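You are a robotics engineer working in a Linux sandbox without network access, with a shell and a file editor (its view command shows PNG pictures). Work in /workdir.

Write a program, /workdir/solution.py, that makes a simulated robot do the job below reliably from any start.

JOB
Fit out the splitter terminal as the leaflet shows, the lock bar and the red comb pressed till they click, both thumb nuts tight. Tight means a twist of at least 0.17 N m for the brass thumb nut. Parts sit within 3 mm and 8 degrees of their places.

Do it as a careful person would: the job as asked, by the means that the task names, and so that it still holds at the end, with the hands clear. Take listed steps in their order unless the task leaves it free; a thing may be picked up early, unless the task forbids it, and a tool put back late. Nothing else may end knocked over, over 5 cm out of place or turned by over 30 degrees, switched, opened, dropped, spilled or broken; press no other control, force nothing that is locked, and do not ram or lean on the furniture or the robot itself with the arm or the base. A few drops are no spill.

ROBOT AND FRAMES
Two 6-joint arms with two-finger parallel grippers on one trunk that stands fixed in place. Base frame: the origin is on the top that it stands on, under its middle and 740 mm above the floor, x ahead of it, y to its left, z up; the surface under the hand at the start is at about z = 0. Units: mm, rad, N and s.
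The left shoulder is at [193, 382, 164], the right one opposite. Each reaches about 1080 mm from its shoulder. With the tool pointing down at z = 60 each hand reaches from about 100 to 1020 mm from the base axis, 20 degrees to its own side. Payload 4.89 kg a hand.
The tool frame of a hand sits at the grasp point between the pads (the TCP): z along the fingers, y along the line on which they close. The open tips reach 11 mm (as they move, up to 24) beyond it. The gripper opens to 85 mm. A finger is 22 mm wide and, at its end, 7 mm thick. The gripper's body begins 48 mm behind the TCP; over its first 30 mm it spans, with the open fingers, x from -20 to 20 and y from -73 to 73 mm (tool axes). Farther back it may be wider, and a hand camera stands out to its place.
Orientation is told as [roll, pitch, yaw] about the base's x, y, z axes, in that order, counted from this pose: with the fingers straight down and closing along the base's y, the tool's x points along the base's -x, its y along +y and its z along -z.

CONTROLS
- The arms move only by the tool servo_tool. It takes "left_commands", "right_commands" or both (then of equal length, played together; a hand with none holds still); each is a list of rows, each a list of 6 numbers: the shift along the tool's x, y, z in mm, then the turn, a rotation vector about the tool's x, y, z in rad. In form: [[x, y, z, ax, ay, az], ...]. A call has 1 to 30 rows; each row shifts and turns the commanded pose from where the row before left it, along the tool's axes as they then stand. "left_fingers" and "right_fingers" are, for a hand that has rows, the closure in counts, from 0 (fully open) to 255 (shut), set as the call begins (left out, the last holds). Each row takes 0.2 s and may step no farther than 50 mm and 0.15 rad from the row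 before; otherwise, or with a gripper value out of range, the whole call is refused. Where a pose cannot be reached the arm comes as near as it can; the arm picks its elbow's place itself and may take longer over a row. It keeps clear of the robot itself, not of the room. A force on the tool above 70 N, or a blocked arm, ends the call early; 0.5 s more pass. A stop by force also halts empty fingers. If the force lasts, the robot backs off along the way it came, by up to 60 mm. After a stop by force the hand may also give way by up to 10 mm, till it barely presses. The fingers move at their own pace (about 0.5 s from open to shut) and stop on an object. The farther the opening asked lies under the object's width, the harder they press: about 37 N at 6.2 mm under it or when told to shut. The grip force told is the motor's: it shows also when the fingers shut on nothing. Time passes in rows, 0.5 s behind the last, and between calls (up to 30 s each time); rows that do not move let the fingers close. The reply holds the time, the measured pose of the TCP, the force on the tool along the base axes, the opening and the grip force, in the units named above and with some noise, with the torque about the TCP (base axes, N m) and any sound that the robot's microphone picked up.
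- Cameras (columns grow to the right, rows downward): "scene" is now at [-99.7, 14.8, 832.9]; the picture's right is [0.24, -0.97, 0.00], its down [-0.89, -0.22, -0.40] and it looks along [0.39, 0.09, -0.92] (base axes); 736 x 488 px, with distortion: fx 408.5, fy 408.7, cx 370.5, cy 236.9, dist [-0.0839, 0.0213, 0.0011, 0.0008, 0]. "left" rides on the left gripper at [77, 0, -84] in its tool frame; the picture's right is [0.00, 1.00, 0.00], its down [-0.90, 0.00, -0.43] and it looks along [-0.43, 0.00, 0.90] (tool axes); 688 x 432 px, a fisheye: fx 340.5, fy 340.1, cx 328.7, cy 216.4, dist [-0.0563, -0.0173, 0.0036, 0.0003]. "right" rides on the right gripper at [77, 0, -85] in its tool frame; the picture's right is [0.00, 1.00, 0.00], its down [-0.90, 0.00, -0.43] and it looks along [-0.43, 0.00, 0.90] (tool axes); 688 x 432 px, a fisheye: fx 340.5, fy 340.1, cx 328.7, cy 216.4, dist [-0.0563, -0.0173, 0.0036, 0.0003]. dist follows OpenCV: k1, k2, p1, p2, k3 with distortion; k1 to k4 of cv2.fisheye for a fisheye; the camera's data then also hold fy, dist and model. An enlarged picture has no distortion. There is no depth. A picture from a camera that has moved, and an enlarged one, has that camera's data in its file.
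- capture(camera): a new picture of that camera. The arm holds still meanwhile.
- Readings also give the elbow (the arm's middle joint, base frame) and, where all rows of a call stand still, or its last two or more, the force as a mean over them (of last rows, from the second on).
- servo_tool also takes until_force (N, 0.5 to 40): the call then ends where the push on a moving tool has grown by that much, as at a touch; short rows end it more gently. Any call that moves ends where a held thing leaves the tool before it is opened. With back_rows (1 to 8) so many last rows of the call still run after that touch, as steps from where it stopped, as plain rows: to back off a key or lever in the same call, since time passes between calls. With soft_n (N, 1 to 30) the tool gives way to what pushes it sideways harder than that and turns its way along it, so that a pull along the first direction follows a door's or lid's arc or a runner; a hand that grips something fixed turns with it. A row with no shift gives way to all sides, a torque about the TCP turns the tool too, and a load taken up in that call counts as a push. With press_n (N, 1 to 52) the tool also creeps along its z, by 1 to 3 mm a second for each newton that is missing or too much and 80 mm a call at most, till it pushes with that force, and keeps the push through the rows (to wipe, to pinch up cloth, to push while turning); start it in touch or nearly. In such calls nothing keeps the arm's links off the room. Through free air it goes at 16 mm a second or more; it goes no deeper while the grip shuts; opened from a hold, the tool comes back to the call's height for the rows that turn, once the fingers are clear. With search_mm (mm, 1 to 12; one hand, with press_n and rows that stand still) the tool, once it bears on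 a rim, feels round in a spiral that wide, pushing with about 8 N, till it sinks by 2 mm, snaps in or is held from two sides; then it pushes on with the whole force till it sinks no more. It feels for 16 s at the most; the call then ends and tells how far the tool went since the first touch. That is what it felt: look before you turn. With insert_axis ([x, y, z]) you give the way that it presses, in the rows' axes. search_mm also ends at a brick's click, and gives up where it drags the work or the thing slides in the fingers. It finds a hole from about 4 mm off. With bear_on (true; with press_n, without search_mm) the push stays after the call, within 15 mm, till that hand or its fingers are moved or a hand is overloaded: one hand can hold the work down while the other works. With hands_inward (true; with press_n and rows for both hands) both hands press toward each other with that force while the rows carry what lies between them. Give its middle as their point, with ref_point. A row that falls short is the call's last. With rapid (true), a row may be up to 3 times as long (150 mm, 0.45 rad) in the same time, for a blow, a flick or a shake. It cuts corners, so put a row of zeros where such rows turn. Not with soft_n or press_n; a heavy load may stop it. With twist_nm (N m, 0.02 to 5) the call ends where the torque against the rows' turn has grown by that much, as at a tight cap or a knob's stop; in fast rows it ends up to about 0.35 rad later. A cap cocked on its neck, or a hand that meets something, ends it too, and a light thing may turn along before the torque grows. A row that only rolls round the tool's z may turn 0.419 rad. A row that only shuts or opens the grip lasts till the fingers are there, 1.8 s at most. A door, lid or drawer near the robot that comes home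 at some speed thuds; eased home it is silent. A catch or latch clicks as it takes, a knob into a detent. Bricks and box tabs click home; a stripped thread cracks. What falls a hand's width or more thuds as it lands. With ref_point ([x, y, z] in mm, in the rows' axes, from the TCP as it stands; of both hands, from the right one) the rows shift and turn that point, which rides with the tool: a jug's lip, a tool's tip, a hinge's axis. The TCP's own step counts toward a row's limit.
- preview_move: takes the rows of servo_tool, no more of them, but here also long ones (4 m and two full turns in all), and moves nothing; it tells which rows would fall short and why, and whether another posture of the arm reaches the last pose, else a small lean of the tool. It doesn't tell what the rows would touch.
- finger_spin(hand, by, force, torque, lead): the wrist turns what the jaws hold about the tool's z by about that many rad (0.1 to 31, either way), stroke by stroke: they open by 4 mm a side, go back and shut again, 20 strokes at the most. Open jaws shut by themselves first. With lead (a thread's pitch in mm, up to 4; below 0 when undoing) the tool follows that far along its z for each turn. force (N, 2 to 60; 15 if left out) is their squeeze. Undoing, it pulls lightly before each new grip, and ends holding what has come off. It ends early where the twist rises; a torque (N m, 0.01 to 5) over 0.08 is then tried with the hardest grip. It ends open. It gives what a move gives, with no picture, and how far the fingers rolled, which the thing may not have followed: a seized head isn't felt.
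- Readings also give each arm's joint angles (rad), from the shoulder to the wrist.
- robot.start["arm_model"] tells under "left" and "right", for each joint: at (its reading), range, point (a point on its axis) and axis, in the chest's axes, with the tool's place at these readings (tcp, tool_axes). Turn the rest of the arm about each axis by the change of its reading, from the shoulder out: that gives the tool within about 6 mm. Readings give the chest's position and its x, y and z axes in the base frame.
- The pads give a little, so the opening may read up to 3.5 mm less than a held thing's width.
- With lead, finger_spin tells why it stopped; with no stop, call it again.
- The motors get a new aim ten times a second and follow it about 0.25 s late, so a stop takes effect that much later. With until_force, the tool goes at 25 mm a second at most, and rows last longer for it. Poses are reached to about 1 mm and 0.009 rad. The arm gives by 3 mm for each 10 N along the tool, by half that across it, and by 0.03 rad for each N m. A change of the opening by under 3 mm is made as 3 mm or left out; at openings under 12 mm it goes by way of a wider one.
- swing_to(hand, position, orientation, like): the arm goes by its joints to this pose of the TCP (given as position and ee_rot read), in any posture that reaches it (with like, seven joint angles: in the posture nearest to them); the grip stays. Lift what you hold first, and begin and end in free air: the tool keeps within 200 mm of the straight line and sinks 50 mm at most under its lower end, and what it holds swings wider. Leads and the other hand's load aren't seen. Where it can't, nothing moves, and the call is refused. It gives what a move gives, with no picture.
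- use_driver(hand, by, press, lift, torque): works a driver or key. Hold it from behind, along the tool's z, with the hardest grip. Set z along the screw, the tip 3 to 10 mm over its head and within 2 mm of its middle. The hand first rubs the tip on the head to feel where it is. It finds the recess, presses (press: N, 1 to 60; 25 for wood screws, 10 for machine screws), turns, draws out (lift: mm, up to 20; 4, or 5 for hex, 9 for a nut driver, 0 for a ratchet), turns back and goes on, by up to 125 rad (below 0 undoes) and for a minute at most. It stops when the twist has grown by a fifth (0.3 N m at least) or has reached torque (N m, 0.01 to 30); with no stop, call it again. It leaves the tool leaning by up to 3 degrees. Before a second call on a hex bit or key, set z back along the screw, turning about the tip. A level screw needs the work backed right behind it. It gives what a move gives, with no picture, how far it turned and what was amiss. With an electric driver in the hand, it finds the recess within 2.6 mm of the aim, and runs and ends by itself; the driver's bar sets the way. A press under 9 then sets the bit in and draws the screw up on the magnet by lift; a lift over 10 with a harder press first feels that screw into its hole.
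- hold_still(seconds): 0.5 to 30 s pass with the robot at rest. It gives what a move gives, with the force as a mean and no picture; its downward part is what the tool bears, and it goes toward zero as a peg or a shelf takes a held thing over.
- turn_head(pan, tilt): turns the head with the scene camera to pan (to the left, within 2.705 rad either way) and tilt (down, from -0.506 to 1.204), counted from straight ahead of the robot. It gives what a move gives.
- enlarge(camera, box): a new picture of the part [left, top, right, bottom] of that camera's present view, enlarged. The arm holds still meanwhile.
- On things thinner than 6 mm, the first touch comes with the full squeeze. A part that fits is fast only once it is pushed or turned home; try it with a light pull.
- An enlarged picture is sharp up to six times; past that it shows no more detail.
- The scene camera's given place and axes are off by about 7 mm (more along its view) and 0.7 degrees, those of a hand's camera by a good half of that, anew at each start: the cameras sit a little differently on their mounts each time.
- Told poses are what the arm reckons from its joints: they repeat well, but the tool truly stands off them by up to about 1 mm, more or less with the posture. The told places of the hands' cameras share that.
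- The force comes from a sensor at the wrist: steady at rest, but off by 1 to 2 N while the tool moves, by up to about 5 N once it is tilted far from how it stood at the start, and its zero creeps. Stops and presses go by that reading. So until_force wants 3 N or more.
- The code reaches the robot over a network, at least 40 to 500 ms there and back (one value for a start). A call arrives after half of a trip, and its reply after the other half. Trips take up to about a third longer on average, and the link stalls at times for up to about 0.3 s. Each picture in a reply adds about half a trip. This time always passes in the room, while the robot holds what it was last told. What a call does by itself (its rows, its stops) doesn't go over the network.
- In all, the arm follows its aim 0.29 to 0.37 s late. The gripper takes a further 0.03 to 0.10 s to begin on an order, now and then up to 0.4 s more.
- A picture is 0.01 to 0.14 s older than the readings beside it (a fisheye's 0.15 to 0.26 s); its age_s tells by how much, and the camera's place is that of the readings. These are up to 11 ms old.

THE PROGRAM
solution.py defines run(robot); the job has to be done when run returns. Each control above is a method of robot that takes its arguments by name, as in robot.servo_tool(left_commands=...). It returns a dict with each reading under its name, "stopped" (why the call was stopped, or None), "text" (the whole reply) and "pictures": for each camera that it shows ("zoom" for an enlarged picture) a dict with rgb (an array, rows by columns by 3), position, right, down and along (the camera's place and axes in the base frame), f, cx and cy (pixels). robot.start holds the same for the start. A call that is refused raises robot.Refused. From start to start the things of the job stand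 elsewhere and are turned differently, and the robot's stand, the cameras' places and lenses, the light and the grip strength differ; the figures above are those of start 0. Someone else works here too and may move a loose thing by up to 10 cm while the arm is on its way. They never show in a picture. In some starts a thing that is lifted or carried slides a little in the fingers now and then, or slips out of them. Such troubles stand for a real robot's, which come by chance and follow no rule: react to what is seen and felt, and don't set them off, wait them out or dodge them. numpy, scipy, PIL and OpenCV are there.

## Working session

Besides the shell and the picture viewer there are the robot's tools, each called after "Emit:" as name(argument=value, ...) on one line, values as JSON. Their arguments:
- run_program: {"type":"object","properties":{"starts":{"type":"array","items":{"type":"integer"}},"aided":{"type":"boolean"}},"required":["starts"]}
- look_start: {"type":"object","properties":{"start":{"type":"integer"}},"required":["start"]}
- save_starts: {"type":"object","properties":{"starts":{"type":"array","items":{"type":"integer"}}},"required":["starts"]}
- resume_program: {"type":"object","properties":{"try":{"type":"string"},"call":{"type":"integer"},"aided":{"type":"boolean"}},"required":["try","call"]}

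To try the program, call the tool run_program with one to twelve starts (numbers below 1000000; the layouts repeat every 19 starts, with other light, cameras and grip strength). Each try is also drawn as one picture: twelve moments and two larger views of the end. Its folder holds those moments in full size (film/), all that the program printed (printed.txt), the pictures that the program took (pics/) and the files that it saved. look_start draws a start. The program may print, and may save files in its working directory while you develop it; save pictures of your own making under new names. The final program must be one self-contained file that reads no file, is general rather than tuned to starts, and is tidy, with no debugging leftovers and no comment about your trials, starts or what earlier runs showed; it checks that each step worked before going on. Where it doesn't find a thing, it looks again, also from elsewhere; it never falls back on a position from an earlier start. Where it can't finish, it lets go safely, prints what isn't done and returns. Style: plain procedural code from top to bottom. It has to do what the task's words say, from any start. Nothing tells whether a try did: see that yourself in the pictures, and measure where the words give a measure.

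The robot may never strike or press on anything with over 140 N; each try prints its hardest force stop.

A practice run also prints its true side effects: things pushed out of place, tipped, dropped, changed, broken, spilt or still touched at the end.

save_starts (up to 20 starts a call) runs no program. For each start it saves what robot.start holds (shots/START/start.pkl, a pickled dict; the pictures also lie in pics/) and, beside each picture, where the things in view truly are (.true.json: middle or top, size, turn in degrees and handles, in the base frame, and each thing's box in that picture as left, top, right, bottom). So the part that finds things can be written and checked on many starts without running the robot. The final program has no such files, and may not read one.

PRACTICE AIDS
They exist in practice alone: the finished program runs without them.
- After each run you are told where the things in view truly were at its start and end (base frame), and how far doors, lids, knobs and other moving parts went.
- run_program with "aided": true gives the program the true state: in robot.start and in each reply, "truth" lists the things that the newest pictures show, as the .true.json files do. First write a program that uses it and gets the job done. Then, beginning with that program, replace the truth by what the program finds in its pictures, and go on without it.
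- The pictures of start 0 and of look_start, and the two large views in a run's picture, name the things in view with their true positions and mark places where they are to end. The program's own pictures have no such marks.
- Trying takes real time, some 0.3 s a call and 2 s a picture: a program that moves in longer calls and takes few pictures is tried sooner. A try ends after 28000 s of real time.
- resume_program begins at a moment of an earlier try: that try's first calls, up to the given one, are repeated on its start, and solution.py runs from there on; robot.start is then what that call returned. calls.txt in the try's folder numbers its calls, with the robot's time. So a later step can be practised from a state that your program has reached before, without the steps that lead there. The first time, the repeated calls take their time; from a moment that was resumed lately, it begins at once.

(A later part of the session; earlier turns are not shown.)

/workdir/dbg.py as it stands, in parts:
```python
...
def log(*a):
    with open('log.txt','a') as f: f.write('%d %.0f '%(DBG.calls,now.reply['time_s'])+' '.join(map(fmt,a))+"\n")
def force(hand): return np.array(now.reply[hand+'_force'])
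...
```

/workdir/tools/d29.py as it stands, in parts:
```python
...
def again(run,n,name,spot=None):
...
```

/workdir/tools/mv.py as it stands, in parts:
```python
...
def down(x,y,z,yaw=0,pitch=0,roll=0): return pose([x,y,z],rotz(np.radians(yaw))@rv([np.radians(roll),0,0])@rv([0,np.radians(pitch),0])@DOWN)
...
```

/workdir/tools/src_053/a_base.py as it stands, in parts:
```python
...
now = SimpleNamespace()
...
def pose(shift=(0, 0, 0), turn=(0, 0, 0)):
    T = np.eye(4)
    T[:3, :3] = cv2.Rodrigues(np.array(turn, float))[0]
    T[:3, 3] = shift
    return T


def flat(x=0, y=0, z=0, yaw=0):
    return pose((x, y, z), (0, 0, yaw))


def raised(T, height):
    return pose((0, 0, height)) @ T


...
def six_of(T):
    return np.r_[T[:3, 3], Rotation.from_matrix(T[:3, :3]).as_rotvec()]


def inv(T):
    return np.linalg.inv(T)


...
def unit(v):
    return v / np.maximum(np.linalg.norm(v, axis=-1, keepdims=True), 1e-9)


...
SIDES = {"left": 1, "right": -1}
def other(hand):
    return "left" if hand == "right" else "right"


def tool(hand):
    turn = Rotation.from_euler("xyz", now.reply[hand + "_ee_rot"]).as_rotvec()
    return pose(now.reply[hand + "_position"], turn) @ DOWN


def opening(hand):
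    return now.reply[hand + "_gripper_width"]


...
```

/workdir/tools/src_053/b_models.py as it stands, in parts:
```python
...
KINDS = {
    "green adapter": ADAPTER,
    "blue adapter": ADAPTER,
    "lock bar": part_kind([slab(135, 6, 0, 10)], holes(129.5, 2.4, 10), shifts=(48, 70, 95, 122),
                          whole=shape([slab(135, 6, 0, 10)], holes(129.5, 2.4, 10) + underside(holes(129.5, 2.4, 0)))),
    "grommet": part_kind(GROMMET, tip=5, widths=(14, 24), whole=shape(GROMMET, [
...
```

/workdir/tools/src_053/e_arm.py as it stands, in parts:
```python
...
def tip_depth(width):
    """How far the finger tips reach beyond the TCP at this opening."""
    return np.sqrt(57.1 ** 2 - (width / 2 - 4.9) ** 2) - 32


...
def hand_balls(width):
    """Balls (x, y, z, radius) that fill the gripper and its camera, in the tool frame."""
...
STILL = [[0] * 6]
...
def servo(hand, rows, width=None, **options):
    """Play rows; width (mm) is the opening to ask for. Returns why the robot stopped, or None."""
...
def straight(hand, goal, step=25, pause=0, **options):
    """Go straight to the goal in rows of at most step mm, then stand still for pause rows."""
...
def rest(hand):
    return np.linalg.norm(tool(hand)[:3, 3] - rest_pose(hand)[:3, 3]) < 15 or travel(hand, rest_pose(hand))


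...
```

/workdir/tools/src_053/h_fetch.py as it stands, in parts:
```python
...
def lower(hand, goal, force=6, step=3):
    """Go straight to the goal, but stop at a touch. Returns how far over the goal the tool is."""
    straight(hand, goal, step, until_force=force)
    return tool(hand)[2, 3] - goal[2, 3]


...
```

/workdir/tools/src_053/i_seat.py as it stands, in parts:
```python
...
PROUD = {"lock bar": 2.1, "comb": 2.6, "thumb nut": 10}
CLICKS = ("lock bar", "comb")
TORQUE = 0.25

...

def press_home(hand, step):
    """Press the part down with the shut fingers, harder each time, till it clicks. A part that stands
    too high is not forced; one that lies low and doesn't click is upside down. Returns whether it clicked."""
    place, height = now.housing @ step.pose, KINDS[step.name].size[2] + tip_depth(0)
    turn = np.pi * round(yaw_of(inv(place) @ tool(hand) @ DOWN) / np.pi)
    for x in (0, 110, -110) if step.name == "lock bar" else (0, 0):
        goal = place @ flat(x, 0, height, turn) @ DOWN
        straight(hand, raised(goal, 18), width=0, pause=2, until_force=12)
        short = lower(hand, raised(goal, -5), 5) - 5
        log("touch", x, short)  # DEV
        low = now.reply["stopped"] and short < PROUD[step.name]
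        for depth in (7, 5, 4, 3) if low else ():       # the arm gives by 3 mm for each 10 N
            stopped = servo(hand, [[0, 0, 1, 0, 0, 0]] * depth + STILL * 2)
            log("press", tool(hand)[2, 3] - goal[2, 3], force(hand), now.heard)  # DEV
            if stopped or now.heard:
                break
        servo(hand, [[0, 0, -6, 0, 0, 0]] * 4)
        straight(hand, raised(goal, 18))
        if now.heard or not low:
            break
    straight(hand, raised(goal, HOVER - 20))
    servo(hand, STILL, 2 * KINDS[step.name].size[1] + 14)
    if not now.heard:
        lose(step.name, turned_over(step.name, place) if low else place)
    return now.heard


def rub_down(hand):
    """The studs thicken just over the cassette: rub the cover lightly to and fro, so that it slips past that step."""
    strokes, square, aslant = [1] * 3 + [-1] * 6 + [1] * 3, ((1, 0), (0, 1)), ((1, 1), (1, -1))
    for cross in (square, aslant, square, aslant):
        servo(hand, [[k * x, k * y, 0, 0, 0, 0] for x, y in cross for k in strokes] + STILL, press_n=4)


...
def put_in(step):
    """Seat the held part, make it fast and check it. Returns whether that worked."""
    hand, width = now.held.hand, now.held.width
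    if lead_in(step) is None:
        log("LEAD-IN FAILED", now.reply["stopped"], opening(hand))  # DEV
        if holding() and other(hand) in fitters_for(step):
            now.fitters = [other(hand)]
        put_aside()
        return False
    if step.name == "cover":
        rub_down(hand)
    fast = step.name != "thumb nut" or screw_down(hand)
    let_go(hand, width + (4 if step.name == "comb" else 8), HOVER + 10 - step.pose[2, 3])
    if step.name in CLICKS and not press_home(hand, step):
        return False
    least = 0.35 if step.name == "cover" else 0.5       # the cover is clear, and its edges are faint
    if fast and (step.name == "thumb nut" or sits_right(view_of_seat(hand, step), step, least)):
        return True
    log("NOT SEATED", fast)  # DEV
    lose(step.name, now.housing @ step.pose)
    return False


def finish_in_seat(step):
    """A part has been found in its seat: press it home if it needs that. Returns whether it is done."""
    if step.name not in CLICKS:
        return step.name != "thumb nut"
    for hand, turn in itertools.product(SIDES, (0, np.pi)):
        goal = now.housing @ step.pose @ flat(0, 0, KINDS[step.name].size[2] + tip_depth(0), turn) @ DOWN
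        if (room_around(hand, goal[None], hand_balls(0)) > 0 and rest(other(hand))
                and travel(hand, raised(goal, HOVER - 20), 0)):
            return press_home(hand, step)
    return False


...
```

```bash
cd /workdir; cat > exp.py <<'EOF'
def run(robot):
    now.robot,now.reply,now.heard=robot,robot.start,False
    hand='right';base=tool(hand);dice=np.random.default_rng(1)
    for yaw in (0,np.pi/2):
        out=[]
        straight(hand,raised(tool(hand),12));straight(hand,raised(base,12)@flat(yaw=yaw))
        for k in range(40):
            d=dice.integers(-1,2,2)
            straight(hand,pose((*d,3))@base@flat(yaw=yaw),pause=1)
            s=lower(hand,raised(tool(hand),-9),5)
            s=servo(hand,[[0,0,1,0,0,0]]*15+STILL*2);f=force(hand)
            out.append(now.reply['text'].split('its limit at ')[1][:4] if s else '.')
            log(yaw,d,f,(tool(hand)-base)[:3,3],s)
            servo(hand,[[0,0,-6,0,0,0]]*(1 if s else 3))
        print(yaw,' '.join(out))
    straight(hand,raised(tool(hand),30))
EOF
./mk
```

```text
(no output)
```

Emit:
resume_program(try="053_start94", call=372)

```text
start 94: the program ran to its end; ended at 1363 s after 325 calls; force stops 2, the hardest at 115 N; side effects: none; picture: runs/057_start94/film.png
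truly, at the start (base frame, mm): black splitter block middle [257.0, 135.0, 7.0], turned -171.0 degrees; green duplex adapter middle [146.0, 64.0, 5.0], turned -21.0 degrees; green duplex adapter middle [440.0, 288.0, 5.0], turned 138.0 degrees; green duplex adapter middle [373.0, 143.0, 5.0], turned -20.0 degrees; green duplex adapter middle [226.0, 410.0, 5.0], turned -40.0 degrees; blue duplex adapter middle [534.0, 159.0, 5.0], turned 170.0 degrees; blue duplex adapter middle [137.0, -63.0, 5.0], turned -124.0 degrees; routing drum middle [526.0, 267.0, 10.0], turned 156.0 degrees; cable grommet middle [226.0, 60.0, 8.0], turned 64.0 degrees; tray spacer middle [464.0, -400.0, 9.0], turned -160.0 degrees; routing drum middle [301.0, 282.0, 10.0], turned 51.0 degrees; cable grommet middle [431.0, 381.0, 8.0], turned -141.0 degrees; tray spacer middle [194.0, -357.0, 9.0], turned 77.0 degrees; cream splice cassette middle [229.0, -528.0, 6.0], turned 35.0 degrees; clear cassette cover middle [331.0, -369.0, 8.0], turned -92.0 degrees; orange lock bar middle [411.0, -129.0, 5.0], turned -89.0 degrees
truly, at the end (base frame, mm): black splitter block middle [335.0, -120.0, 11.0], turned -90.0 degrees; green duplex adapter middle [252.0, -100.0, 19.0], turned 91.0 degrees; green duplex adapter middle [252.0, -58.0, 19.0], turned -90.0 degrees; green duplex adapter middle [252.0, -16.0, 19.0], turned 90.0 degrees; green duplex adapter middle [252.0, -141.0, 19.0], turned 90.0 degrees; blue duplex adapter middle [252.0, -225.0, 19.0], turned 90.0 degrees; blue duplex adapter middle [252.0, -183.0, 19.0], turned 90.0 degrees; routing drum middle [335.0, -225.0, 14.0], turned -2.0 degrees; cable grommet middle [399.0, -165.0, 22.0], turned 91.0 degrees; routing drum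 middle [335.0, -15.0, 14.0], turned -106.0 degrees; cable grommet middle [398.0, -75.0, 22.0], turned -90.0 degrees; cream splice cassette middle [335.0, -120.0, 28.0], turned 90.0 degrees; clear cassette cover middle [331.0, -369.0, 8.0], turned -92.0 degrees; orange lock bar middle [252.0, -120.0, 29.0], turned -90.0 degrees; brass thumb nut middle [457.0, -451.0, 9.0], turned 173.0 degrees; brass thumb nut middle [331.0, -628.0, 9.0], turned 150.0 degrees
0 . . . . . . . . . . . . . 115  . . . . . . . . . . . . . . . . . . . . . . . . . .
1.5707963267948966 . . . . . . . . . . . . . . . . . . . . . . . . . . . . . . . . . . . . . . . .
```

```bash
cd /workdir; grep -v "STOP\|TEXT" runs/057_start94/log.txt | cut -c1-110 | awk 'NR%4==1 || !/None/'
```

```text
5 716 0 [0 0] [-9.6 -6.3 39.1] [0.9 0.4 -1.4] None
21 748 0 [-1 -1] [-10. -6.8 42.1] [-0.9 -0.6 -1.5] None
37 781 0 [0 0] [-10. -7.1 42.2] [0.2 0.4 -1.6] None
53 814 0 [1 -1] [-10.3 -7.2 41.6] [1.4 -1.2 -1.7] None
57 821 0 [0 1] [-1. -1.8 2.5] [1.4 1.7 -1.3] stopped in row 17 (right hand): the force on the tool passed its 
69 845 0 [1 -1] [-10. -7. 41.5] [1.1 -0.9 -1.5] None
85 878 0 [-1 1] [-9.5 -6.8 41.5] [-0.4 1.2 -1.6] None
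101 910 0 [1 1] [-10.1 -6.5 41.1] [1.3 1.1 -1.6] None
117 942 0 [1 -1] [-10.4 -6.5 41.2] [1.2 -1. -1.6] None
133 975 0 [0 0] [-10.1 -6.9 41.2] [0. 0.4 -1.7] None
149 1008 0 [0 -1] [-10.2 -7. 41.2] [0.1 -0.9 -1.4] None
167 1044 1.57 [0 0] [-9.9 -6.3 41.5] [0.2 0.3 -1.5] None
183 1077 1.57 [0 1] [-9.5 -6.5 41.5] [0.8 1. -1.4] None
199 1110 1.57 [-1 -1] [-9.5 -6.1 41.7] [-0.6 -0.7 -1.7] None
215 1142 1.57 [1 -1] [-9.3 -6.1 41.5] [1.3 -0.6 -1.7] None
231 1175 1.57 [-1 1] [-9.7 -6.6 41.4] [-0.9 1.5 -1.6] None
247 1207 1.57 [0 -1] [-9.9 -6.7 41.6] [0.5 -0.6 -1.7] None
263 1239 1.57 [0 1] [-9.9 -6.7 41.4] [0. 1.1 -1.5] None
279 1272 1.57 [1 1] [-9.7 -6.8 41.1] [1. 1.1 -1.6] None
295 1304 1.57 [0 1] [-10. -6.6 41.5] [0.5 1.3 -1.6] None
311 1336 1.57 [0 1] [-9.4 -6.3 41.5] [-0.3 1.9 -1.8] None
```

```bash
cd /workdir; grep -B1 -A1 "STOP" runs/057_start94/log.txt | cut -c1-170; grep -v "STOP\|TEXT" runs/057_start94/log.txt | head -40 | sed 's/.*\] \[\(.*\)\] \(None\|stopped\).*/\1 \2/' | paste - - - - | cut -c1-150; for r in 043_start72 038_start47 038_start39 039_start48; do grep -B32 "passed its limit" runs/$r/texts.txt | grep "right_position\|right_ee_rot\|right_moment" | tail -6 | paste - - -; done
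```

```text
53 814 0 [1 -1] [-10.3 -7.2 41.6] [1.4 -1.2 -1.7] None
57 821 STOP ['stopped in row 17 (right hand): the force on the tool passed its limit at 115 N (the readings are from after the stop); the commanded pose is now the measur
57 821 0 [0 1] [-1. -1.8 2.5] [1.4 1.7 -1.3] stopped in row 17 (right hand): the force on the tool passed its limit at 115 N (the readings are from after the stop); the c
--
291 1296 1.57 [-1 0] [-10.2 -6.8 41.7] [-0.5 0.5 -1.6] None
292 1298 STOP ['stopped in row 3 (right hand): the force on the tool passed its limit at 70 N (the readings are from after the stop); the commanded pose is now the measur
295 1304 1.57 [0 1] [-10. -6.6 41.5] [0.5 1.3 -1.6] None
0.9 0.4 -1.4 None	0.9 1.1 -1.5 None	-0.5 -0.7 -1.5 None	1.1 1.1 -1.5 None
-0.9 -0.6 -1.5 None	1.6 -0.6 -1.4 None	-1.4 1.5 -1.8 None	-0.7 -0.1 -1.6 None
0.2 0.4 -1.6 None	-0.9 -0.9 -1.6 None	1.1 1.3 -1.4 None	1.3 0. -1.5 None
1.4 -1.2 -1.7 None	1.4 1.7 -1.3 stopped	-1.2 -0.5 -1.5 None	-1.1 0. -1.5 None
1.1 -0.9 -1.5 None	0.5 0.4 -1.6 None	1.2 -0.8 -1.4 None	-0.4 -0.7 -1.6 None
-0.4 1.2 -1.6 None	-0.7 -1.6 -1.6 None	0.4 0.4 -1.6 None	-0.7 1.1 -1.5 None
1.3 1.1 -1.6 None	-0.6 1.1 -1.6 None	-0.9 0.1 -1.6 None	1.3 -1. -1.8 None
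1.2 -1. -1.6 None	-1.1 1.1 -1.4 None	0.1 0.2 -1.6 None	-1.4 -0.9 -1.6 None
0. 0.4 -1.7 None	0.1 1.2 -1.5 None	0.3 0.1 -1.6 None	1.5 1. -1.6 None
0.1 -0.9 -1.4 None	1.1 0. -1.8 None	1.3 0. -1.6 None	0.8 -0.7 -1.5 None
right_position: [334.8, -69.2, 56.8]	right_ee_rot: [0.0, 0.0, 1.574]	right_moment: [-0.06, 0.18, 0.01]
right_position: [334.7, -120.6, 56.8]	right_ee_rot: [0.005, -0.002, -1.571]	right_moment: [0.07, 0.07, -0.01]
right_position: [334.9, -119.8, 56.8]	right_ee_rot: [0.003, 0.003, -1.576]	right_moment: [0.03, -0.01, -0.02]
right_position: [336.4, -120.1, 55.1]	right_ee_rot: [-0.004, -0.011, 1.571]	right_moment: [-0.1, -0.03, -0.04]
```

```bash
cd /workdir; cat > exp.py <<'EOF'
def run(robot):
    now.robot,now.reply,now.heard=robot,robot.start,False
    hand='right';base=tool(hand);dice=np.random.default_rng(1)
    def wig(x,y): return [[k*x,k*y,0,0,0,0] for k in [2,2,-2,-2,-2,-2,2,2]]
    for name,yaw,dy,dz in (('comb',0,0,0),('comb90',np.pi/2,0,0),('floor',np.pi/2,37,-8.5)):
        out=[];B=pose((0,dy,dz))@base@flat(yaw=yaw)
        straight(hand,raised(tool(hand),22));straight(hand,raised(B,22))
        for k in range(20):
            d=dice.integers(-1,2,2)
            straight(hand,pose((*d,3))@B,pause=1)
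            s=lower(hand,raised(tool(hand),-9),5)
            s=servo(hand,[[0,0,3,0,0,0]]*4+wig(1,0)+wig(0,1)+STILL+[[0,0,-6,0,0,0]]*3);f=force(hand)
            out.append(now.reply['text'].split('its limit at ')[1][:3]+'@'+s.split()[3] if s else '.')
            if s: servo(hand,[[0,0,-6,0,0,0]])
        print(name,' '.join(out))
    straight(hand,raised(tool(hand),30))
EOF
./mk
```

```text
(no output)
```

Emit:
resume_program(try="053_start94", call=372)

```text
start 94: the program ran to its end; ended at 1164 s after 208 calls; force stops 21, the hardest at 134 N; side effects: none; picture: runs/058_start94/film.png
truly, at the start (base frame, mm): black splitter block middle [257.0, 135.0, 7.0], turned -171.0 degrees; green duplex adapter middle [146.0, 64.0, 5.0], turned -21.0 degrees; green duplex adapter middle [440.0, 288.0, 5.0], turned 138.0 degrees; green duplex adapter middle [373.0, 143.0, 5.0], turned -20.0 degrees; green duplex adapter middle [226.0, 410.0, 5.0], turned -40.0 degrees; blue duplex adapter middle [534.0, 159.0, 5.0], turned 170.0 degrees; blue duplex adapter middle [137.0, -63.0, 5.0], turned -124.0 degrees; routing drum middle [526.0, 267.0, 10.0], turned 156.0 degrees; cable grommet middle [226.0, 60.0, 8.0], turned 64.0 degrees; tray spacer middle [464.0, -400.0, 9.0], turned -160.0 degrees; routing drum middle [301.0, 282.0, 10.0], turned 51.0 degrees; cable grommet middle [431.0, 381.0, 8.0], turned -141.0 degrees; tray spacer middle [194.0, -357.0, 9.0], turned 77.0 degrees; cream splice cassette middle [229.0, -528.0, 6.0], turned 35.0 degrees; clear cassette cover middle [331.0, -369.0, 8.0], turned -92.0 degrees; orange lock bar middle [411.0, -129.0, 5.0], turned -89.0 degrees
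truly, at the end (base frame, mm): black splitter block middle [335.0, -120.0, 11.0], turned -90.0 degrees; green duplex adapter middle [252.0, -100.0, 19.0], turned 91.0 degrees; green duplex adapter middle [252.0, -58.0, 19.0], turned -90.0 degrees; green duplex adapter middle [252.0, -16.0, 19.0], turned 90.0 degrees; green duplex adapter middle [252.0, -141.0, 19.0], turned 90.0 degrees; blue duplex adapter middle [252.0, -225.0, 19.0], turned 90.0 degrees; blue duplex adapter middle [252.0, -183.0, 19.0], turned 90.0 degrees; routing drum middle [335.0, -225.0, 14.0], turned -2.0 degrees; cable grommet middle [399.0, -165.0, 22.0], turned 91.0 degrees; routing drum middle [335.0, -15.0, 14.0], turned -106.0 degrees; cable grommet middle [398.0, -75.0, 22.0], turned -90.0 degrees; cream splice cassette middle [336.0, -120.0, 28.0], turned 90.0 degrees; clear cassette cover middle [331.0, -369.0, 8.0], turned -92.0 degrees; orange lock bar middle [252.0, -120.0, 29.0], turned -90.0 degrees; brass thumb nut middle [457.0, -451.0, 9.0], turned 173.0 degrees; brass thumb nut middle [331.0, -628.0, 9.0], turned 150.0 degrees
comb 99 @11 82 @14 89 @11 78 @13 124@8 70 @7 81 @11 85 @12 88 @11 . 107@10 110@13 70 @8 88 @11 . 134@13 77 @9 81 @11 98 @13 70 @5
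comb90 . . . . 96 @13 104@12 . . . . . . . . . . . . . 104@7
floor . . . . . . . . . . . . . . . . . . . .
```

```bash
cd /workdir; python - <<'EOF'
p='exp.py';s=open(p).read()
s=s.replace("(('comb',0,0,0),('comb90',np.pi/2,0,0),('floor',np.pi/2,37,-8.5))","[(str(a),np.radians(a),0,0) for a in (20,35,50,65,80,90)]")
open(p,'w').write(s)
EOF
./mk
```

```text
(no output)
```

Emit:
resume_program(try="053_start94", call=372)

```text
start 94: the program ran to its end; ended at 1563 s after 453 calls; force stops 81, the hardest at 149 N; side effects: none; picture: runs/059_start94/film.png
truly, at the start (base frame, mm): black splitter block middle [257.0, 135.0, 7.0], turned -171.0 degrees; green duplex adapter middle [146.0, 64.0, 5.0], turned -21.0 degrees; green duplex adapter middle [440.0, 288.0, 5.0], turned 138.0 degrees; green duplex adapter middle [373.0, 143.0, 5.0], turned -20.0 degrees; green duplex adapter middle [226.0, 410.0, 5.0], turned -40.0 degrees; blue duplex adapter middle [534.0, 159.0, 5.0], turned 170.0 degrees; blue duplex adapter middle [137.0, -63.0, 5.0], turned -124.0 degrees; routing drum middle [526.0, 267.0, 10.0], turned 156.0 degrees; cable grommet middle [226.0, 60.0, 8.0], turned 64.0 degrees; tray spacer middle [464.0, -400.0, 9.0], turned -160.0 degrees; routing drum middle [301.0, 282.0, 10.0], turned 51.0 degrees; cable grommet middle [431.0, 381.0, 8.0], turned -141.0 degrees; tray spacer middle [194.0, -357.0, 9.0], turned 77.0 degrees; cream splice cassette middle [229.0, -528.0, 6.0], turned 35.0 degrees; clear cassette cover middle [331.0, -369.0, 8.0], turned -92.0 degrees; orange lock bar middle [411.0, -129.0, 5.0], turned -89.0 degrees
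truly, at the end (base frame, mm): black splitter block middle [335.0, -120.0, 11.0], turned -90.0 degrees; green duplex adapter middle [252.0, -100.0, 19.0], turned 91.0 degrees; green duplex adapter middle [252.0, -58.0, 19.0], turned -90.0 degrees; green duplex adapter middle [252.0, -16.0, 19.0], turned 90.0 degrees; green duplex adapter middle [252.0, -141.0, 19.0], turned 90.0 degrees; blue duplex adapter middle [252.0, -225.0, 19.0], turned 90.0 degrees; blue duplex adapter middle [252.0, -183.0, 19.0], turned 90.0 degrees; routing drum middle [335.0, -225.0, 14.0], turned -2.0 degrees; cable grommet middle [399.0, -165.0, 22.0], turned 91.0 degrees; routing drum middle [335.0, -15.0, 14.0], turned -106.0 degrees; cable grommet middle [398.0, -75.0, 22.0], turned -90.0 degrees; cream splice cassette middle [335.0, -120.0, 28.0], turned 90.0 degrees; clear cassette cover middle [331.0, -369.0, 8.0], turned -92.0 degrees; orange lock bar middle [252.0, -120.0, 29.0], turned -90.0 degrees; brass thumb nut middle [457.0, -451.0, 9.0], turned 173.0 degrees; brass thumb nut middle [331.0, -628.0, 9.0], turned 150.0 degrees
20 87 @13 83 @14 108@13 92 @11 128@12 116@11 100@12 85 @12 120@13 109@11 98 @11 70 @13 . 91 @11 . . 94 @13 114@13 108@11 .
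35 88 @11 . . 117@13 84 @14 98 @15 115@13 . . 96 @13 . . 90 @13 . 149@11 116@11 . 121@11 71 @20 84 @8
50 86 @8 100@11 140@14 76 @20 96 @11 76 @12 91 @11 . 96 @12 89 @13 122@10 114@11 116@12 74 @8 136@12 91 @13 111@14 105@13 97 @10 80 @11
65 138@12 . 97 @13 106@13 100@12 114@13 142@12 116@10 106@8 87 @11 . 107@12 116@12 . 101@8 . 95 @11 . 79 @13 106@14
80 . . 116@13 . 71 @12 . 115@10 102@8 98 @7 . 110@12 . . 114@7 117@8 . . . 100@12 .
90 . . 106@13 . 78 @22 70 @7 93 @17 . 114@12 88 @8 73 @7 . . 140@16 . . 81 @11 . . .
```

```bash
cd /workdir; cat > exp.py <<'EOF'
def run(robot):
    now.robot,now.reply,now.heard=robot,robot.start,False
    hand='right';base=tool(hand)
    B=pose((0,37,-8.5))@base@flat(yaw=np.pi/2)
    straight(hand,raised(tool(hand),22));straight(hand,raised(B,22))
    def state(): return '%s F%s r%.0f'%((tool(hand)-T0)[:3,3].round(1),force(hand).round(),1000*np.linalg.norm(six_of(inv(T0)@tool(hand))[3:]))
    for name in ('plain','soft1','soft3','press','presssoft','ease'):
        straight(hand,raised(B,3),pause=1)
        lower(hand,raised(tool(hand),-9),5);T0=tool(hand);out=[]
        for depth,n in zip((7,5,4),(20,32,42)):
            rows=[[0,0,1,0,0,0]]*depth+STILL*2
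            if name=='plain': s=servo(hand,rows)
            elif name[:4]=='soft': s=servo(hand,rows,soft_n=int(name[4]))
            elif name=='press': s=servo(hand,STILL*8,press_n=n)
            elif name=='presssoft': s=servo(hand,STILL*8,press_n=n,soft_n=2)
            else:
                away=tool(hand)[:2,3]-(60,420*SIDES[hand])
                way=np.r_[-0.27*unit(away),-1]@tool(hand)[:3,:3]
                s=servo(hand,[[*way,0,0,0]]*depth+STILL*2)
            out.append(state()+str(s or '')[30:60])
        print(name,' | '.join(out))
        servo(hand,[[0,0,-6,0,0,0]]*3)
    straight(hand,raised(tool(hand),30))
EOF
./mk; grep -h " press " runs/03[89]*/log.txt runs/04[23]*/log.txt | wc -l
```

```text
202
```

Emit:
resume_program(try="053_start94", call=372)

```text
start 94: the program ran to its end; ended at 777 s after 39 calls; force stops 0; side effects: none; picture: runs/060_start94/film.png
truly, at the start (base frame, mm): black splitter block middle [257.0, 135.0, 7.0], turned -171.0 degrees; green duplex adapter middle [146.0, 64.0, 5.0], turned -21.0 degrees; green duplex adapter middle [440.0, 288.0, 5.0], turned 138.0 degrees; green duplex adapter middle [373.0, 143.0, 5.0], turned -20.0 degrees; green duplex adapter middle [226.0, 410.0, 5.0], turned -40.0 degrees; blue duplex adapter middle [534.0, 159.0, 5.0], turned 170.0 degrees; blue duplex adapter middle [137.0, -63.0, 5.0], turned -124.0 degrees; routing drum middle [526.0, 267.0, 10.0], turned 156.0 degrees; cable grommet middle [226.0, 60.0, 8.0], turned 64.0 degrees; tray spacer middle [464.0, -400.0, 9.0], turned -160.0 degrees; routing drum middle [301.0, 282.0, 10.0], turned 51.0 degrees; cable grommet middle [431.0, 381.0, 8.0], turned -141.0 degrees; tray spacer middle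 [194.0, -357.0, 9.0], turned 77.0 degrees; cream splice cassette middle [229.0, -528.0, 6.0], turned 35.0 degrees; clear cassette cover middle [331.0, -369.0, 8.0], turned -92.0 degrees; orange lock bar middle [411.0, -129.0, 5.0], turned -89.0 degrees
truly, at the end (base frame, mm): black splitter block middle [335.0, -120.0, 11.0], turned -90.0 degrees; green duplex adapter middle [252.0, -100.0, 19.0], turned 91.0 degrees; green duplex adapter middle [252.0, -58.0, 19.0], turned -90.0 degrees; green duplex adapter middle [252.0, -16.0, 19.0], turned 90.0 degrees; green duplex adapter middle [252.0, -141.0, 19.0], turned 90.0 degrees; blue duplex adapter middle [252.0, -225.0, 19.0], turned 90.0 degrees; blue duplex adapter middle [252.0, -183.0, 19.0], turned 90.0 degrees; routing drum middle [335.0, -225.0, 14.0], turned -2.0 degrees; cable grommet middle [399.0, -165.0, 22.0], turned 91.0 degrees; routing drum middle [335.0, -15.0, 14.0], turned -106.0 degrees; cable grommet middle [398.0, -75.0, 22.0], turned -90.0 degrees; cream splice cassette middle [335.0, -121.0, 28.0], turned 90.0 degrees; clear cassette cover middle [331.0, -369.0, 8.0], turned -92.0 degrees; orange lock bar middle [252.0, -120.0, 29.0], turned -90.0 degrees; brass thumb nut middle [457.0, -451.0, 9.0], turned 173.0 degrees; brass thumb nut middle [331.0, -628.0, 9.0], turned 150.0 degrees
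plain [ 0.   0.  -0.2] F[-4. -4. 19.] r0 | [ 0.   0.  -0.3] F[-8. -6. 33.] r0 | [ 0.   0.1 -0.4] F[-10.  -7.  44.] r2
soft1 [-0.9  0.1  0. ] F[ 0. -0.  1.] r13 | [-2.3  0.   0. ] F[ 0. -0.  0.] r13 | [-3.5 -0.9 -0.2] F[ 0. -0.  0.] r13
soft3 [-1.1 -0.3 -0.1] F[ 2. -0.  3.] r6 | [-1.5 -0.5  0. ] F[ 1. -1.  3.] r5 | [-2.3 -0.5 -0.1] F[ 1. -1.  3.] r7
press [ 0.3  0.2 -0.2] F[-4. -3. 19.] r2 | [ 0.3  0.3 -0.3] F[-7. -6. 30.] r2 | [ 0.3  0.3 -0.4] F[-10.  -8.  44.] r2
presssoft [ 0.1  0.1 -0.2] F[ 0. -1. 17.] r8 | [ 0.1  0.1 -0.3] F[-0.  0. 32.] r8 | [ 0.   0.1 -0.4] F[ 1. -2. 40.] r12
ease [ 0.1 -0.4 -0.1] F[-2.  2. 17.] r8 | [ 0.  -0.4 -0.2] F[-2. -0. 30.] r10 | [ 0.  -0.5 -0.3] F[-2.  1. 40.] r14
```

```bash
cd /workdir; python - <<'EOF'
p='src/i_seat.py';s=open(p).read()
s=s.replace('''CLICKS = ("lock bar", "comb")
''','''# The parts that click home, and the opening to press them with: on the comb, each finger covers two whole teeth.
CLICKS = {"lock bar": 0, "comb": 13}
''')
s=s.replace('''    """Press the part down with the shut fingers, harder each time, till it clicks. A part that stands
    too high is not forced; one that lies low and doesn't click is upside down. Returns whether it clicked."""
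    place, height = now.housing @ step.pose, KINDS[step.name].size[2] + tip_depth(0)
''','''    """Press the part down with the finger tips, harder each time, till it clicks. A part that stands
    too high is not forced; one that lies low and doesn't click is upside down. Returns whether it clicked."""
    place, height = now.housing @ step.pose, KINDS[step.name].size[2] + tip_depth(CLICKS[step.name])
''')
s=s.replace('''        straight(hand, raised(goal, 18), width=0, pause=2, until_force=12)
''','''        straight(hand, raised(goal, 18), width=CLICKS[step.name], pause=2, until_force=12)
''')
s=s.replace('''        for depth in (7, 5, 4, 3) if low else ():       # the arm gives by 3 mm for each 10 N
            stopped = servo(hand, [[0, 0, 1, 0, 0, 0]] * depth + STILL * 2)
            log("press", tool(hand)[2, 3] - goal[2, 3], force(hand), now.heard)  # DEV
            if stopped or now.heard:
                break
        servo(hand, [[0, 0, -6, 0, 0, 0]] * 4)
''','''        if low:
            push_till_click(hand)
        servo(hand, [[0, 0, -6, 0, 0, 0]] * 4)
''')
s=s.replace('''def press_home(hand, step):''','''def push_till_click(hand):
    """Push in stages and ease off again. The tool yields sideways, so that the finger tips don't skid."""
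    for push in (20, 31, 42, 52):
        stopped = servo(hand, STILL * 8, press_n=push, soft_n=2)
        log("press", tool(hand)[:3, 3], force(hand), now.heard)  # DEV
        if stopped or now.heard:
            break
    servo(hand, STILL * 8, press_n=2, soft_n=2)
    log("eased", tool(hand)[:3, 3], force(hand), now.heard)  # DEV


def press_home(hand, step):''')
s=s.replace("hand_balls(0)) > 0 and rest(other(hand))","hand_balls(CLICKS[step.name])) > 0 and rest(other(hand))")
open(p,'w').write(s)
EOF
cat > exp.py <<'EOF'
def run(robot):
    now.robot,now.reply,now.heard=robot,robot.start,False
    hand='right';base=tool(hand)
    for dy,dz,offs in ((37,-8.5,[(0,0)]),(0,0,[(0,0),(1,0),(-1,0)])):
        B=pose((0,dy,dz))@base
        straight(hand,raised(tool(hand),22));straight(hand,raised(B,22),width=13,pause=3)
        for d in offs:
            straight(hand,pose((*d,3))@B,pause=1)
            lower(hand,raised(tool(hand),-9),5);log('touch',tool(hand)[:3,3],opening(hand));now.heard=False
            push_till_click(hand);log(opening(hand),now.reply['right_ee_rot'])
            servo(hand,[[0,0,-2,0,0,0]]+STILL);log('up',tool(hand)[:3,3],force(hand))
            servo(hand,[[0,0,-6,0,0,0]])
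    straight(hand,raised(tool(hand),30))
EOF
./mk
```

```text
(no output)
```

Emit:
resume_program(try="053_start94", call=372)

```text
start 94: the program ran to its end; ended at 761 s after 34 calls; force stops 3, the hardest at 101 N; side effects: none; picture: runs/061_start94/film.png
truly, at the start (base frame, mm): black splitter block middle [257.0, 135.0, 7.0], turned -171.0 degrees; green duplex adapter middle [146.0, 64.0, 5.0], turned -21.0 degrees; green duplex adapter middle [440.0, 288.0, 5.0], turned 138.0 degrees; green duplex adapter middle [373.0, 143.0, 5.0], turned -20.0 degrees; green duplex adapter middle [226.0, 410.0, 5.0], turned -40.0 degrees; blue duplex adapter middle [534.0, 159.0, 5.0], turned 170.0 degrees; blue duplex adapter middle [137.0, -63.0, 5.0], turned -124.0 degrees; routing drum middle [526.0, 267.0, 10.0], turned 156.0 degrees; cable grommet middle [226.0, 60.0, 8.0], turned 64.0 degrees; tray spacer middle [464.0, -400.0, 9.0], turned -160.0 degrees; routing drum middle [301.0, 282.0, 10.0], turned 51.0 degrees; cable grommet middle [431.0, 381.0, 8.0], turned -141.0 degrees; tray spacer middle [194.0, -357.0, 9.0], turned 77.0 degrees; cream splice cassette middle [229.0, -528.0, 6.0], turned 35.0 degrees; clear cassette cover middle [331.0, -369.0, 8.0], turned -92.0 degrees; orange lock bar middle [411.0, -129.0, 5.0], turned -89.0 degrees
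truly, at the end (base frame, mm): black splitter block middle [335.0, -120.0, 11.0], turned -90.0 degrees; green duplex adapter middle [252.0, -100.0, 19.0], turned 91.0 degrees; green duplex adapter middle [252.0, -58.0, 19.0], turned -90.0 degrees; green duplex adapter middle [252.0, -16.0, 19.0], turned 90.0 degrees; green duplex adapter middle [252.0, -141.0, 19.0], turned 90.0 degrees; blue duplex adapter middle [252.0, -225.0, 19.0], turned 90.0 degrees; blue duplex adapter middle [252.0, -183.0, 19.0], turned 90.0 degrees; routing drum middle [335.0, -225.0, 14.0], turned -2.0 degrees; cable grommet middle [399.0, -165.0, 22.0], turned 91.0 degrees; routing drum middle [335.0, -15.0, 14.0], turned -106.0 degrees; cable grommet middle [398.0, -75.0, 22.0], turned -90.0 degrees; cream splice cassette middle [335.0, -120.0, 28.0], turned 90.0 degrees; clear cassette cover middle [331.0, -369.0, 8.0], turned -92.0 degrees; orange lock bar middle [252.0, -120.0, 29.0], turned -90.0 degrees; brass thumb nut middle [457.0, -451.0, 9.0], turned 173.0 degrees; brass thumb nut middle [331.0, -628.0, 9.0], turned 150.0 degrees
```

```bash
cd /workdir; cut -c1-130 runs/061_start94/log.txt
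```

```text
4 713 touch [335.7 -84. 49.1] 12.90
5 715 press [335.8 -84.1 48.7] [-1.7 -0.5 18.6] False
6 718 press [335.5 -84. 48.6] [-0.1 0.2 30.7] False
7 720 press [335.6 -84.1 48.6] [0.1 -1.5 40.9] False
8 722 press [335.7 -84.2 48.5] [-1.9 -0.5 53.3] False
9 724 STOP ['stopped in row 8 (right hand): the held thing left the tool; the commanded pose is now the measured one']
9 724 eased [332.9 -85.5 49.6] [0.4 -0.4 -0.3] False
9 724 13.10 [0.01, 0.002, 1.571]
10 725 up [333.1 -85.7 51.4] [0.4 -0.4 -0.6]
15 732 touch [335.6 -120.9 58.3] 13.10
16 734 TEXT ['heard: snap']
16 734 STOP ['stopped in row 8 (right hand): the force on the tool passed its limit at 72 N (the readings are from after the stop)
16 734 press [335.9 -121.3 56.9] [-0.8 -0.2 0.8] True
17 736 eased [336.2 -121.4 56.9] [-0.2 -1. 2.3] True
17 736 12.90 [0.0, 0.0, 1.572]
18 738 up [336.6 -121.4 57.9] [0.3 -0.7 -0.6]
21 741 touch [337.2 -120.3 56.9] 13.10
22 743 press [337.3 -120.2 56.7] [-0.9 -0.2 18.1] False
23 746 press [337.4 -120.2 56.5] [-1.6 -2.3 31.8] False
24 748 STOP ['stopped in row 7 (right hand): the force on the tool passed its limit at 101 N (the readings are from after the stop
24 748 press [336.5 -121.1 56.6] [-3.2 -0.6 10.5] False
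25 750 eased [337. -121. 57.] [-1.7 -1.1 2.5] False
25 750 12.90 [0.004, 0.0, 1.572]
26 751 up [336.9 -121. 58.3] [-0.4 -0.6 -0.8]
29 755 touch [335. -120.9 56.9] 12.90
30 756 STOP ['stopped in row 3 (right hand): the force on the tool passed its limit at 70 N (the readings are from after the stop)
30 756 press [335.9 -120.5 56.9] [-0.1 -0.7 1.2] False
31 758 eased [336.1 -120.5 56.9] [0. -0.5 2.7] False
31 758 12.90 [0.002, 0.0, 1.572]
32 759 up [335.9 -120.5 58. ] [0. -0.1 -0.6]
```

```bash
cd /workdir; cp tools/src_053/*.py src/; cat > exp.py <<'EOF'
def run(robot):
    now.robot,now.reply,now.heard=robot,robot.start,False
    hand='right'
    def state(): print(tool(hand)[:3,3],force(hand),opening(hand),now.reply['right_grip_force'],now.heard,now.reply['stopped'])
    state();z=tool(hand)[2,3]
    servo(hand,STILL*2,0);state()
    for depth in (4,3,3,3,2,2):
        s=servo(hand,[[0,0,1,0,0,0]]*depth+STILL);state()
        if s or now.heard or tool(hand)[2,3]<z-3: break
    servo(hand,[[0,0,-2,0,0,0]]);state()
    servo(hand,STILL,28);state()
    straight(hand,raised(tool(hand),40))
EOF
./mk
```

```text
(no output)
```

Emit:
resume_program(try="053_start94", call=368)

```text
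start 94: the program ran to its end; ended at 712 s after 8 calls; force stops 0; side effects: none; picture: runs/062_start94/film.png
truly, at the start (base frame, mm): black splitter block middle [257.0, 135.0, 7.0], turned -171.0 degrees; green duplex adapter middle [146.0, 64.0, 5.0], turned -21.0 degrees; green duplex adapter middle [440.0, 288.0, 5.0], turned 138.0 degrees; green duplex adapter middle [373.0, 143.0, 5.0], turned -20.0 degrees; green duplex adapter middle [226.0, 410.0, 5.0], turned -40.0 degrees; blue duplex adapter middle [534.0, 159.0, 5.0], turned 170.0 degrees; blue duplex adapter middle [137.0, -63.0, 5.0], turned -124.0 degrees; routing drum middle [526.0, 267.0, 10.0], turned 156.0 degrees; cable grommet middle [226.0, 60.0, 8.0], turned 64.0 degrees; tray spacer middle [464.0, -400.0, 9.0], turned -160.0 degrees; routing drum middle [301.0, 282.0, 10.0], turned 51.0 degrees; cable grommet middle [431.0, 381.0, 8.0], turned -141.0 degrees; tray spacer middle [194.0, -357.0, 9.0], turned 77.0 degrees; cream splice cassette middle [229.0, -528.0, 6.0], turned 35.0 degrees; clear cassette cover middle [331.0, -369.0, 8.0], turned -92.0 degrees; orange lock bar middle [411.0, -129.0, 5.0], turned -89.0 degrees
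truly, at the end (base frame, mm): black splitter block middle [335.0, -120.0, 11.0], turned -90.0 degrees; green duplex adapter middle [252.0, -100.0, 19.0], turned 91.0 degrees; green duplex adapter middle [252.0, -58.0, 19.0], turned -90.0 degrees; green duplex adapter middle [252.0, -16.0, 19.0], turned 90.0 degrees; green duplex adapter middle [252.0, -141.0, 19.0], turned 90.0 degrees; blue duplex adapter middle [252.0, -225.0, 19.0], turned 90.0 degrees; blue duplex adapter middle [252.0, -183.0, 19.0], turned 90.0 degrees; routing drum middle [335.0, -225.0, 14.0], turned -2.0 degrees; cable grommet middle [399.0, -165.0, 22.0], turned 91.0 degrees; tray spacer middle [335.0, -62.0, 13.0], turned -140.0 degrees; routing drum middle [335.0, -15.0, 14.0], turned -106.0 degrees; cable grommet middle [398.0, -75.0, 22.0], turned -90.0 degrees; tray spacer middle [335.0, -178.0, 13.0], turned -115.0 degrees; cream splice cassette middle [335.0, -121.0, 28.0], turned 90.0 degrees; clear cassette cover middle [331.0, -369.0, 8.0], turned -92.0 degrees; orange lock bar middle [252.0, -120.0, 29.0], turned -90.0 degrees
[ 335.7 -120.9   54.3] [-0.2 -0.3  0.8] 23.9 34.6 False stopped in row 6 (right hand): the force on the tool changed by as much as was asked; the commanded pose now lies on the row's line, as far along as the tool got
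[ 335.7 -121.1   54.4] [ 0.3 -0.9  0.1] 23.9 43.4 False None
[ 335.8 -120.9   54.1] [-2.5 -1.3 11.2] 23.9 43.2 False None
[ 335.9 -120.8   53.9] [-4.6 -2.5 19.4] 23.9 43.5 False None
[ 335.9 -120.9   53.8] [-7.2 -0.5 27.8] 23.9 43.8 False None
[ 335.5 -120.7   52.3] [-8.4 -0.8 30.3] 23.9 43.5 True None
[ 335.5 -120.7   52.3] [-6.4  0.  25.7] 23.9 43.6 True None
[ 335.4 -120.7   52.2] [ 0.4 -0.5 -0.4] 27.6 0.1 True None
```

```bash
cd /workdir; python - <<'EOF'
p='src/i_seat.py';s=open(p).read()
def sub(a,b):
    global s
    assert s.count(a)==1,a
    s=s.replace(a,b)
sub('''        for depth in (7, 5, 4, 3) if low else ():       # the arm gives by 3 mm for each 10 N
            stopped = servo(hand, [[0, 0, 1, 0, 0, 0]] * depth + STILL * 2)
            log("press", tool(hand)[2, 3] - goal[2, 3], force(hand), now.heard)  # DEV
            if stopped or now.heard:
                break
        servo(hand, [[0, 0, -6, 0, 0, 0]] * 4)
''','''        if low:
            push_till_click(hand)
''')
sub('''def press_home(hand, step):
    """Press the part down with the shut fingers, harder each time, till it clicks. A part that stands
    too high is not forced; one that lies low and doesn't click is upside down. Returns whether it clicked."""
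''','''def push_till_click(hand):
    """Shut the fingers and push down, harder each time, till there is a click. Then take the load off."""
    aim = tool(hand)[2, 3]
    for depth in (7, 5, 4, 3):      # the arm gives by 3 mm for each 10 N
        if servo(hand, [[0, 0, 1, 0, 0, 0]] * depth + STILL * 2, 0):
            return
        aim -= depth
        log("press", tool(hand)[:3, 3], force(hand), opening(hand), now.reply[hand + "_grip_force"], now.heard)  # DEV
        if now.heard:
            break
    servo(hand, [[0, 0, (aim - tool(hand)[2, 3]) / 3, 0, 0, 0]] * 3 + STILL)
    log("eased", tool(hand)[:3, 3], force(hand))  # DEV


def press_home(hand, step):
    """Press the part down with the finger tips till it clicks. A part that stands too high is not
    forced; one that lies low and doesn't click is upside down. Returns whether it clicked."""
''')
sub('''    if step.name == "cover":
        rub_down(hand)
''','''    if step.name == "comb" and not now.heard:       # pushed by its sides, to spare its thin teeth
        log("in grip", tool(hand)[:3, 3])  # DEV
        push_till_click(hand)
    if step.name == "cover":
        rub_down(hand)
''')
sub('''    if step.name in CLICKS and not press_home(hand, step):''','''    if step.name in CLICKS and not (now.heard or press_home(hand, step)):''')
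open(p,'w').write(s)
EOF
: > exp.py; ./mk
```

```text
(no output)
```

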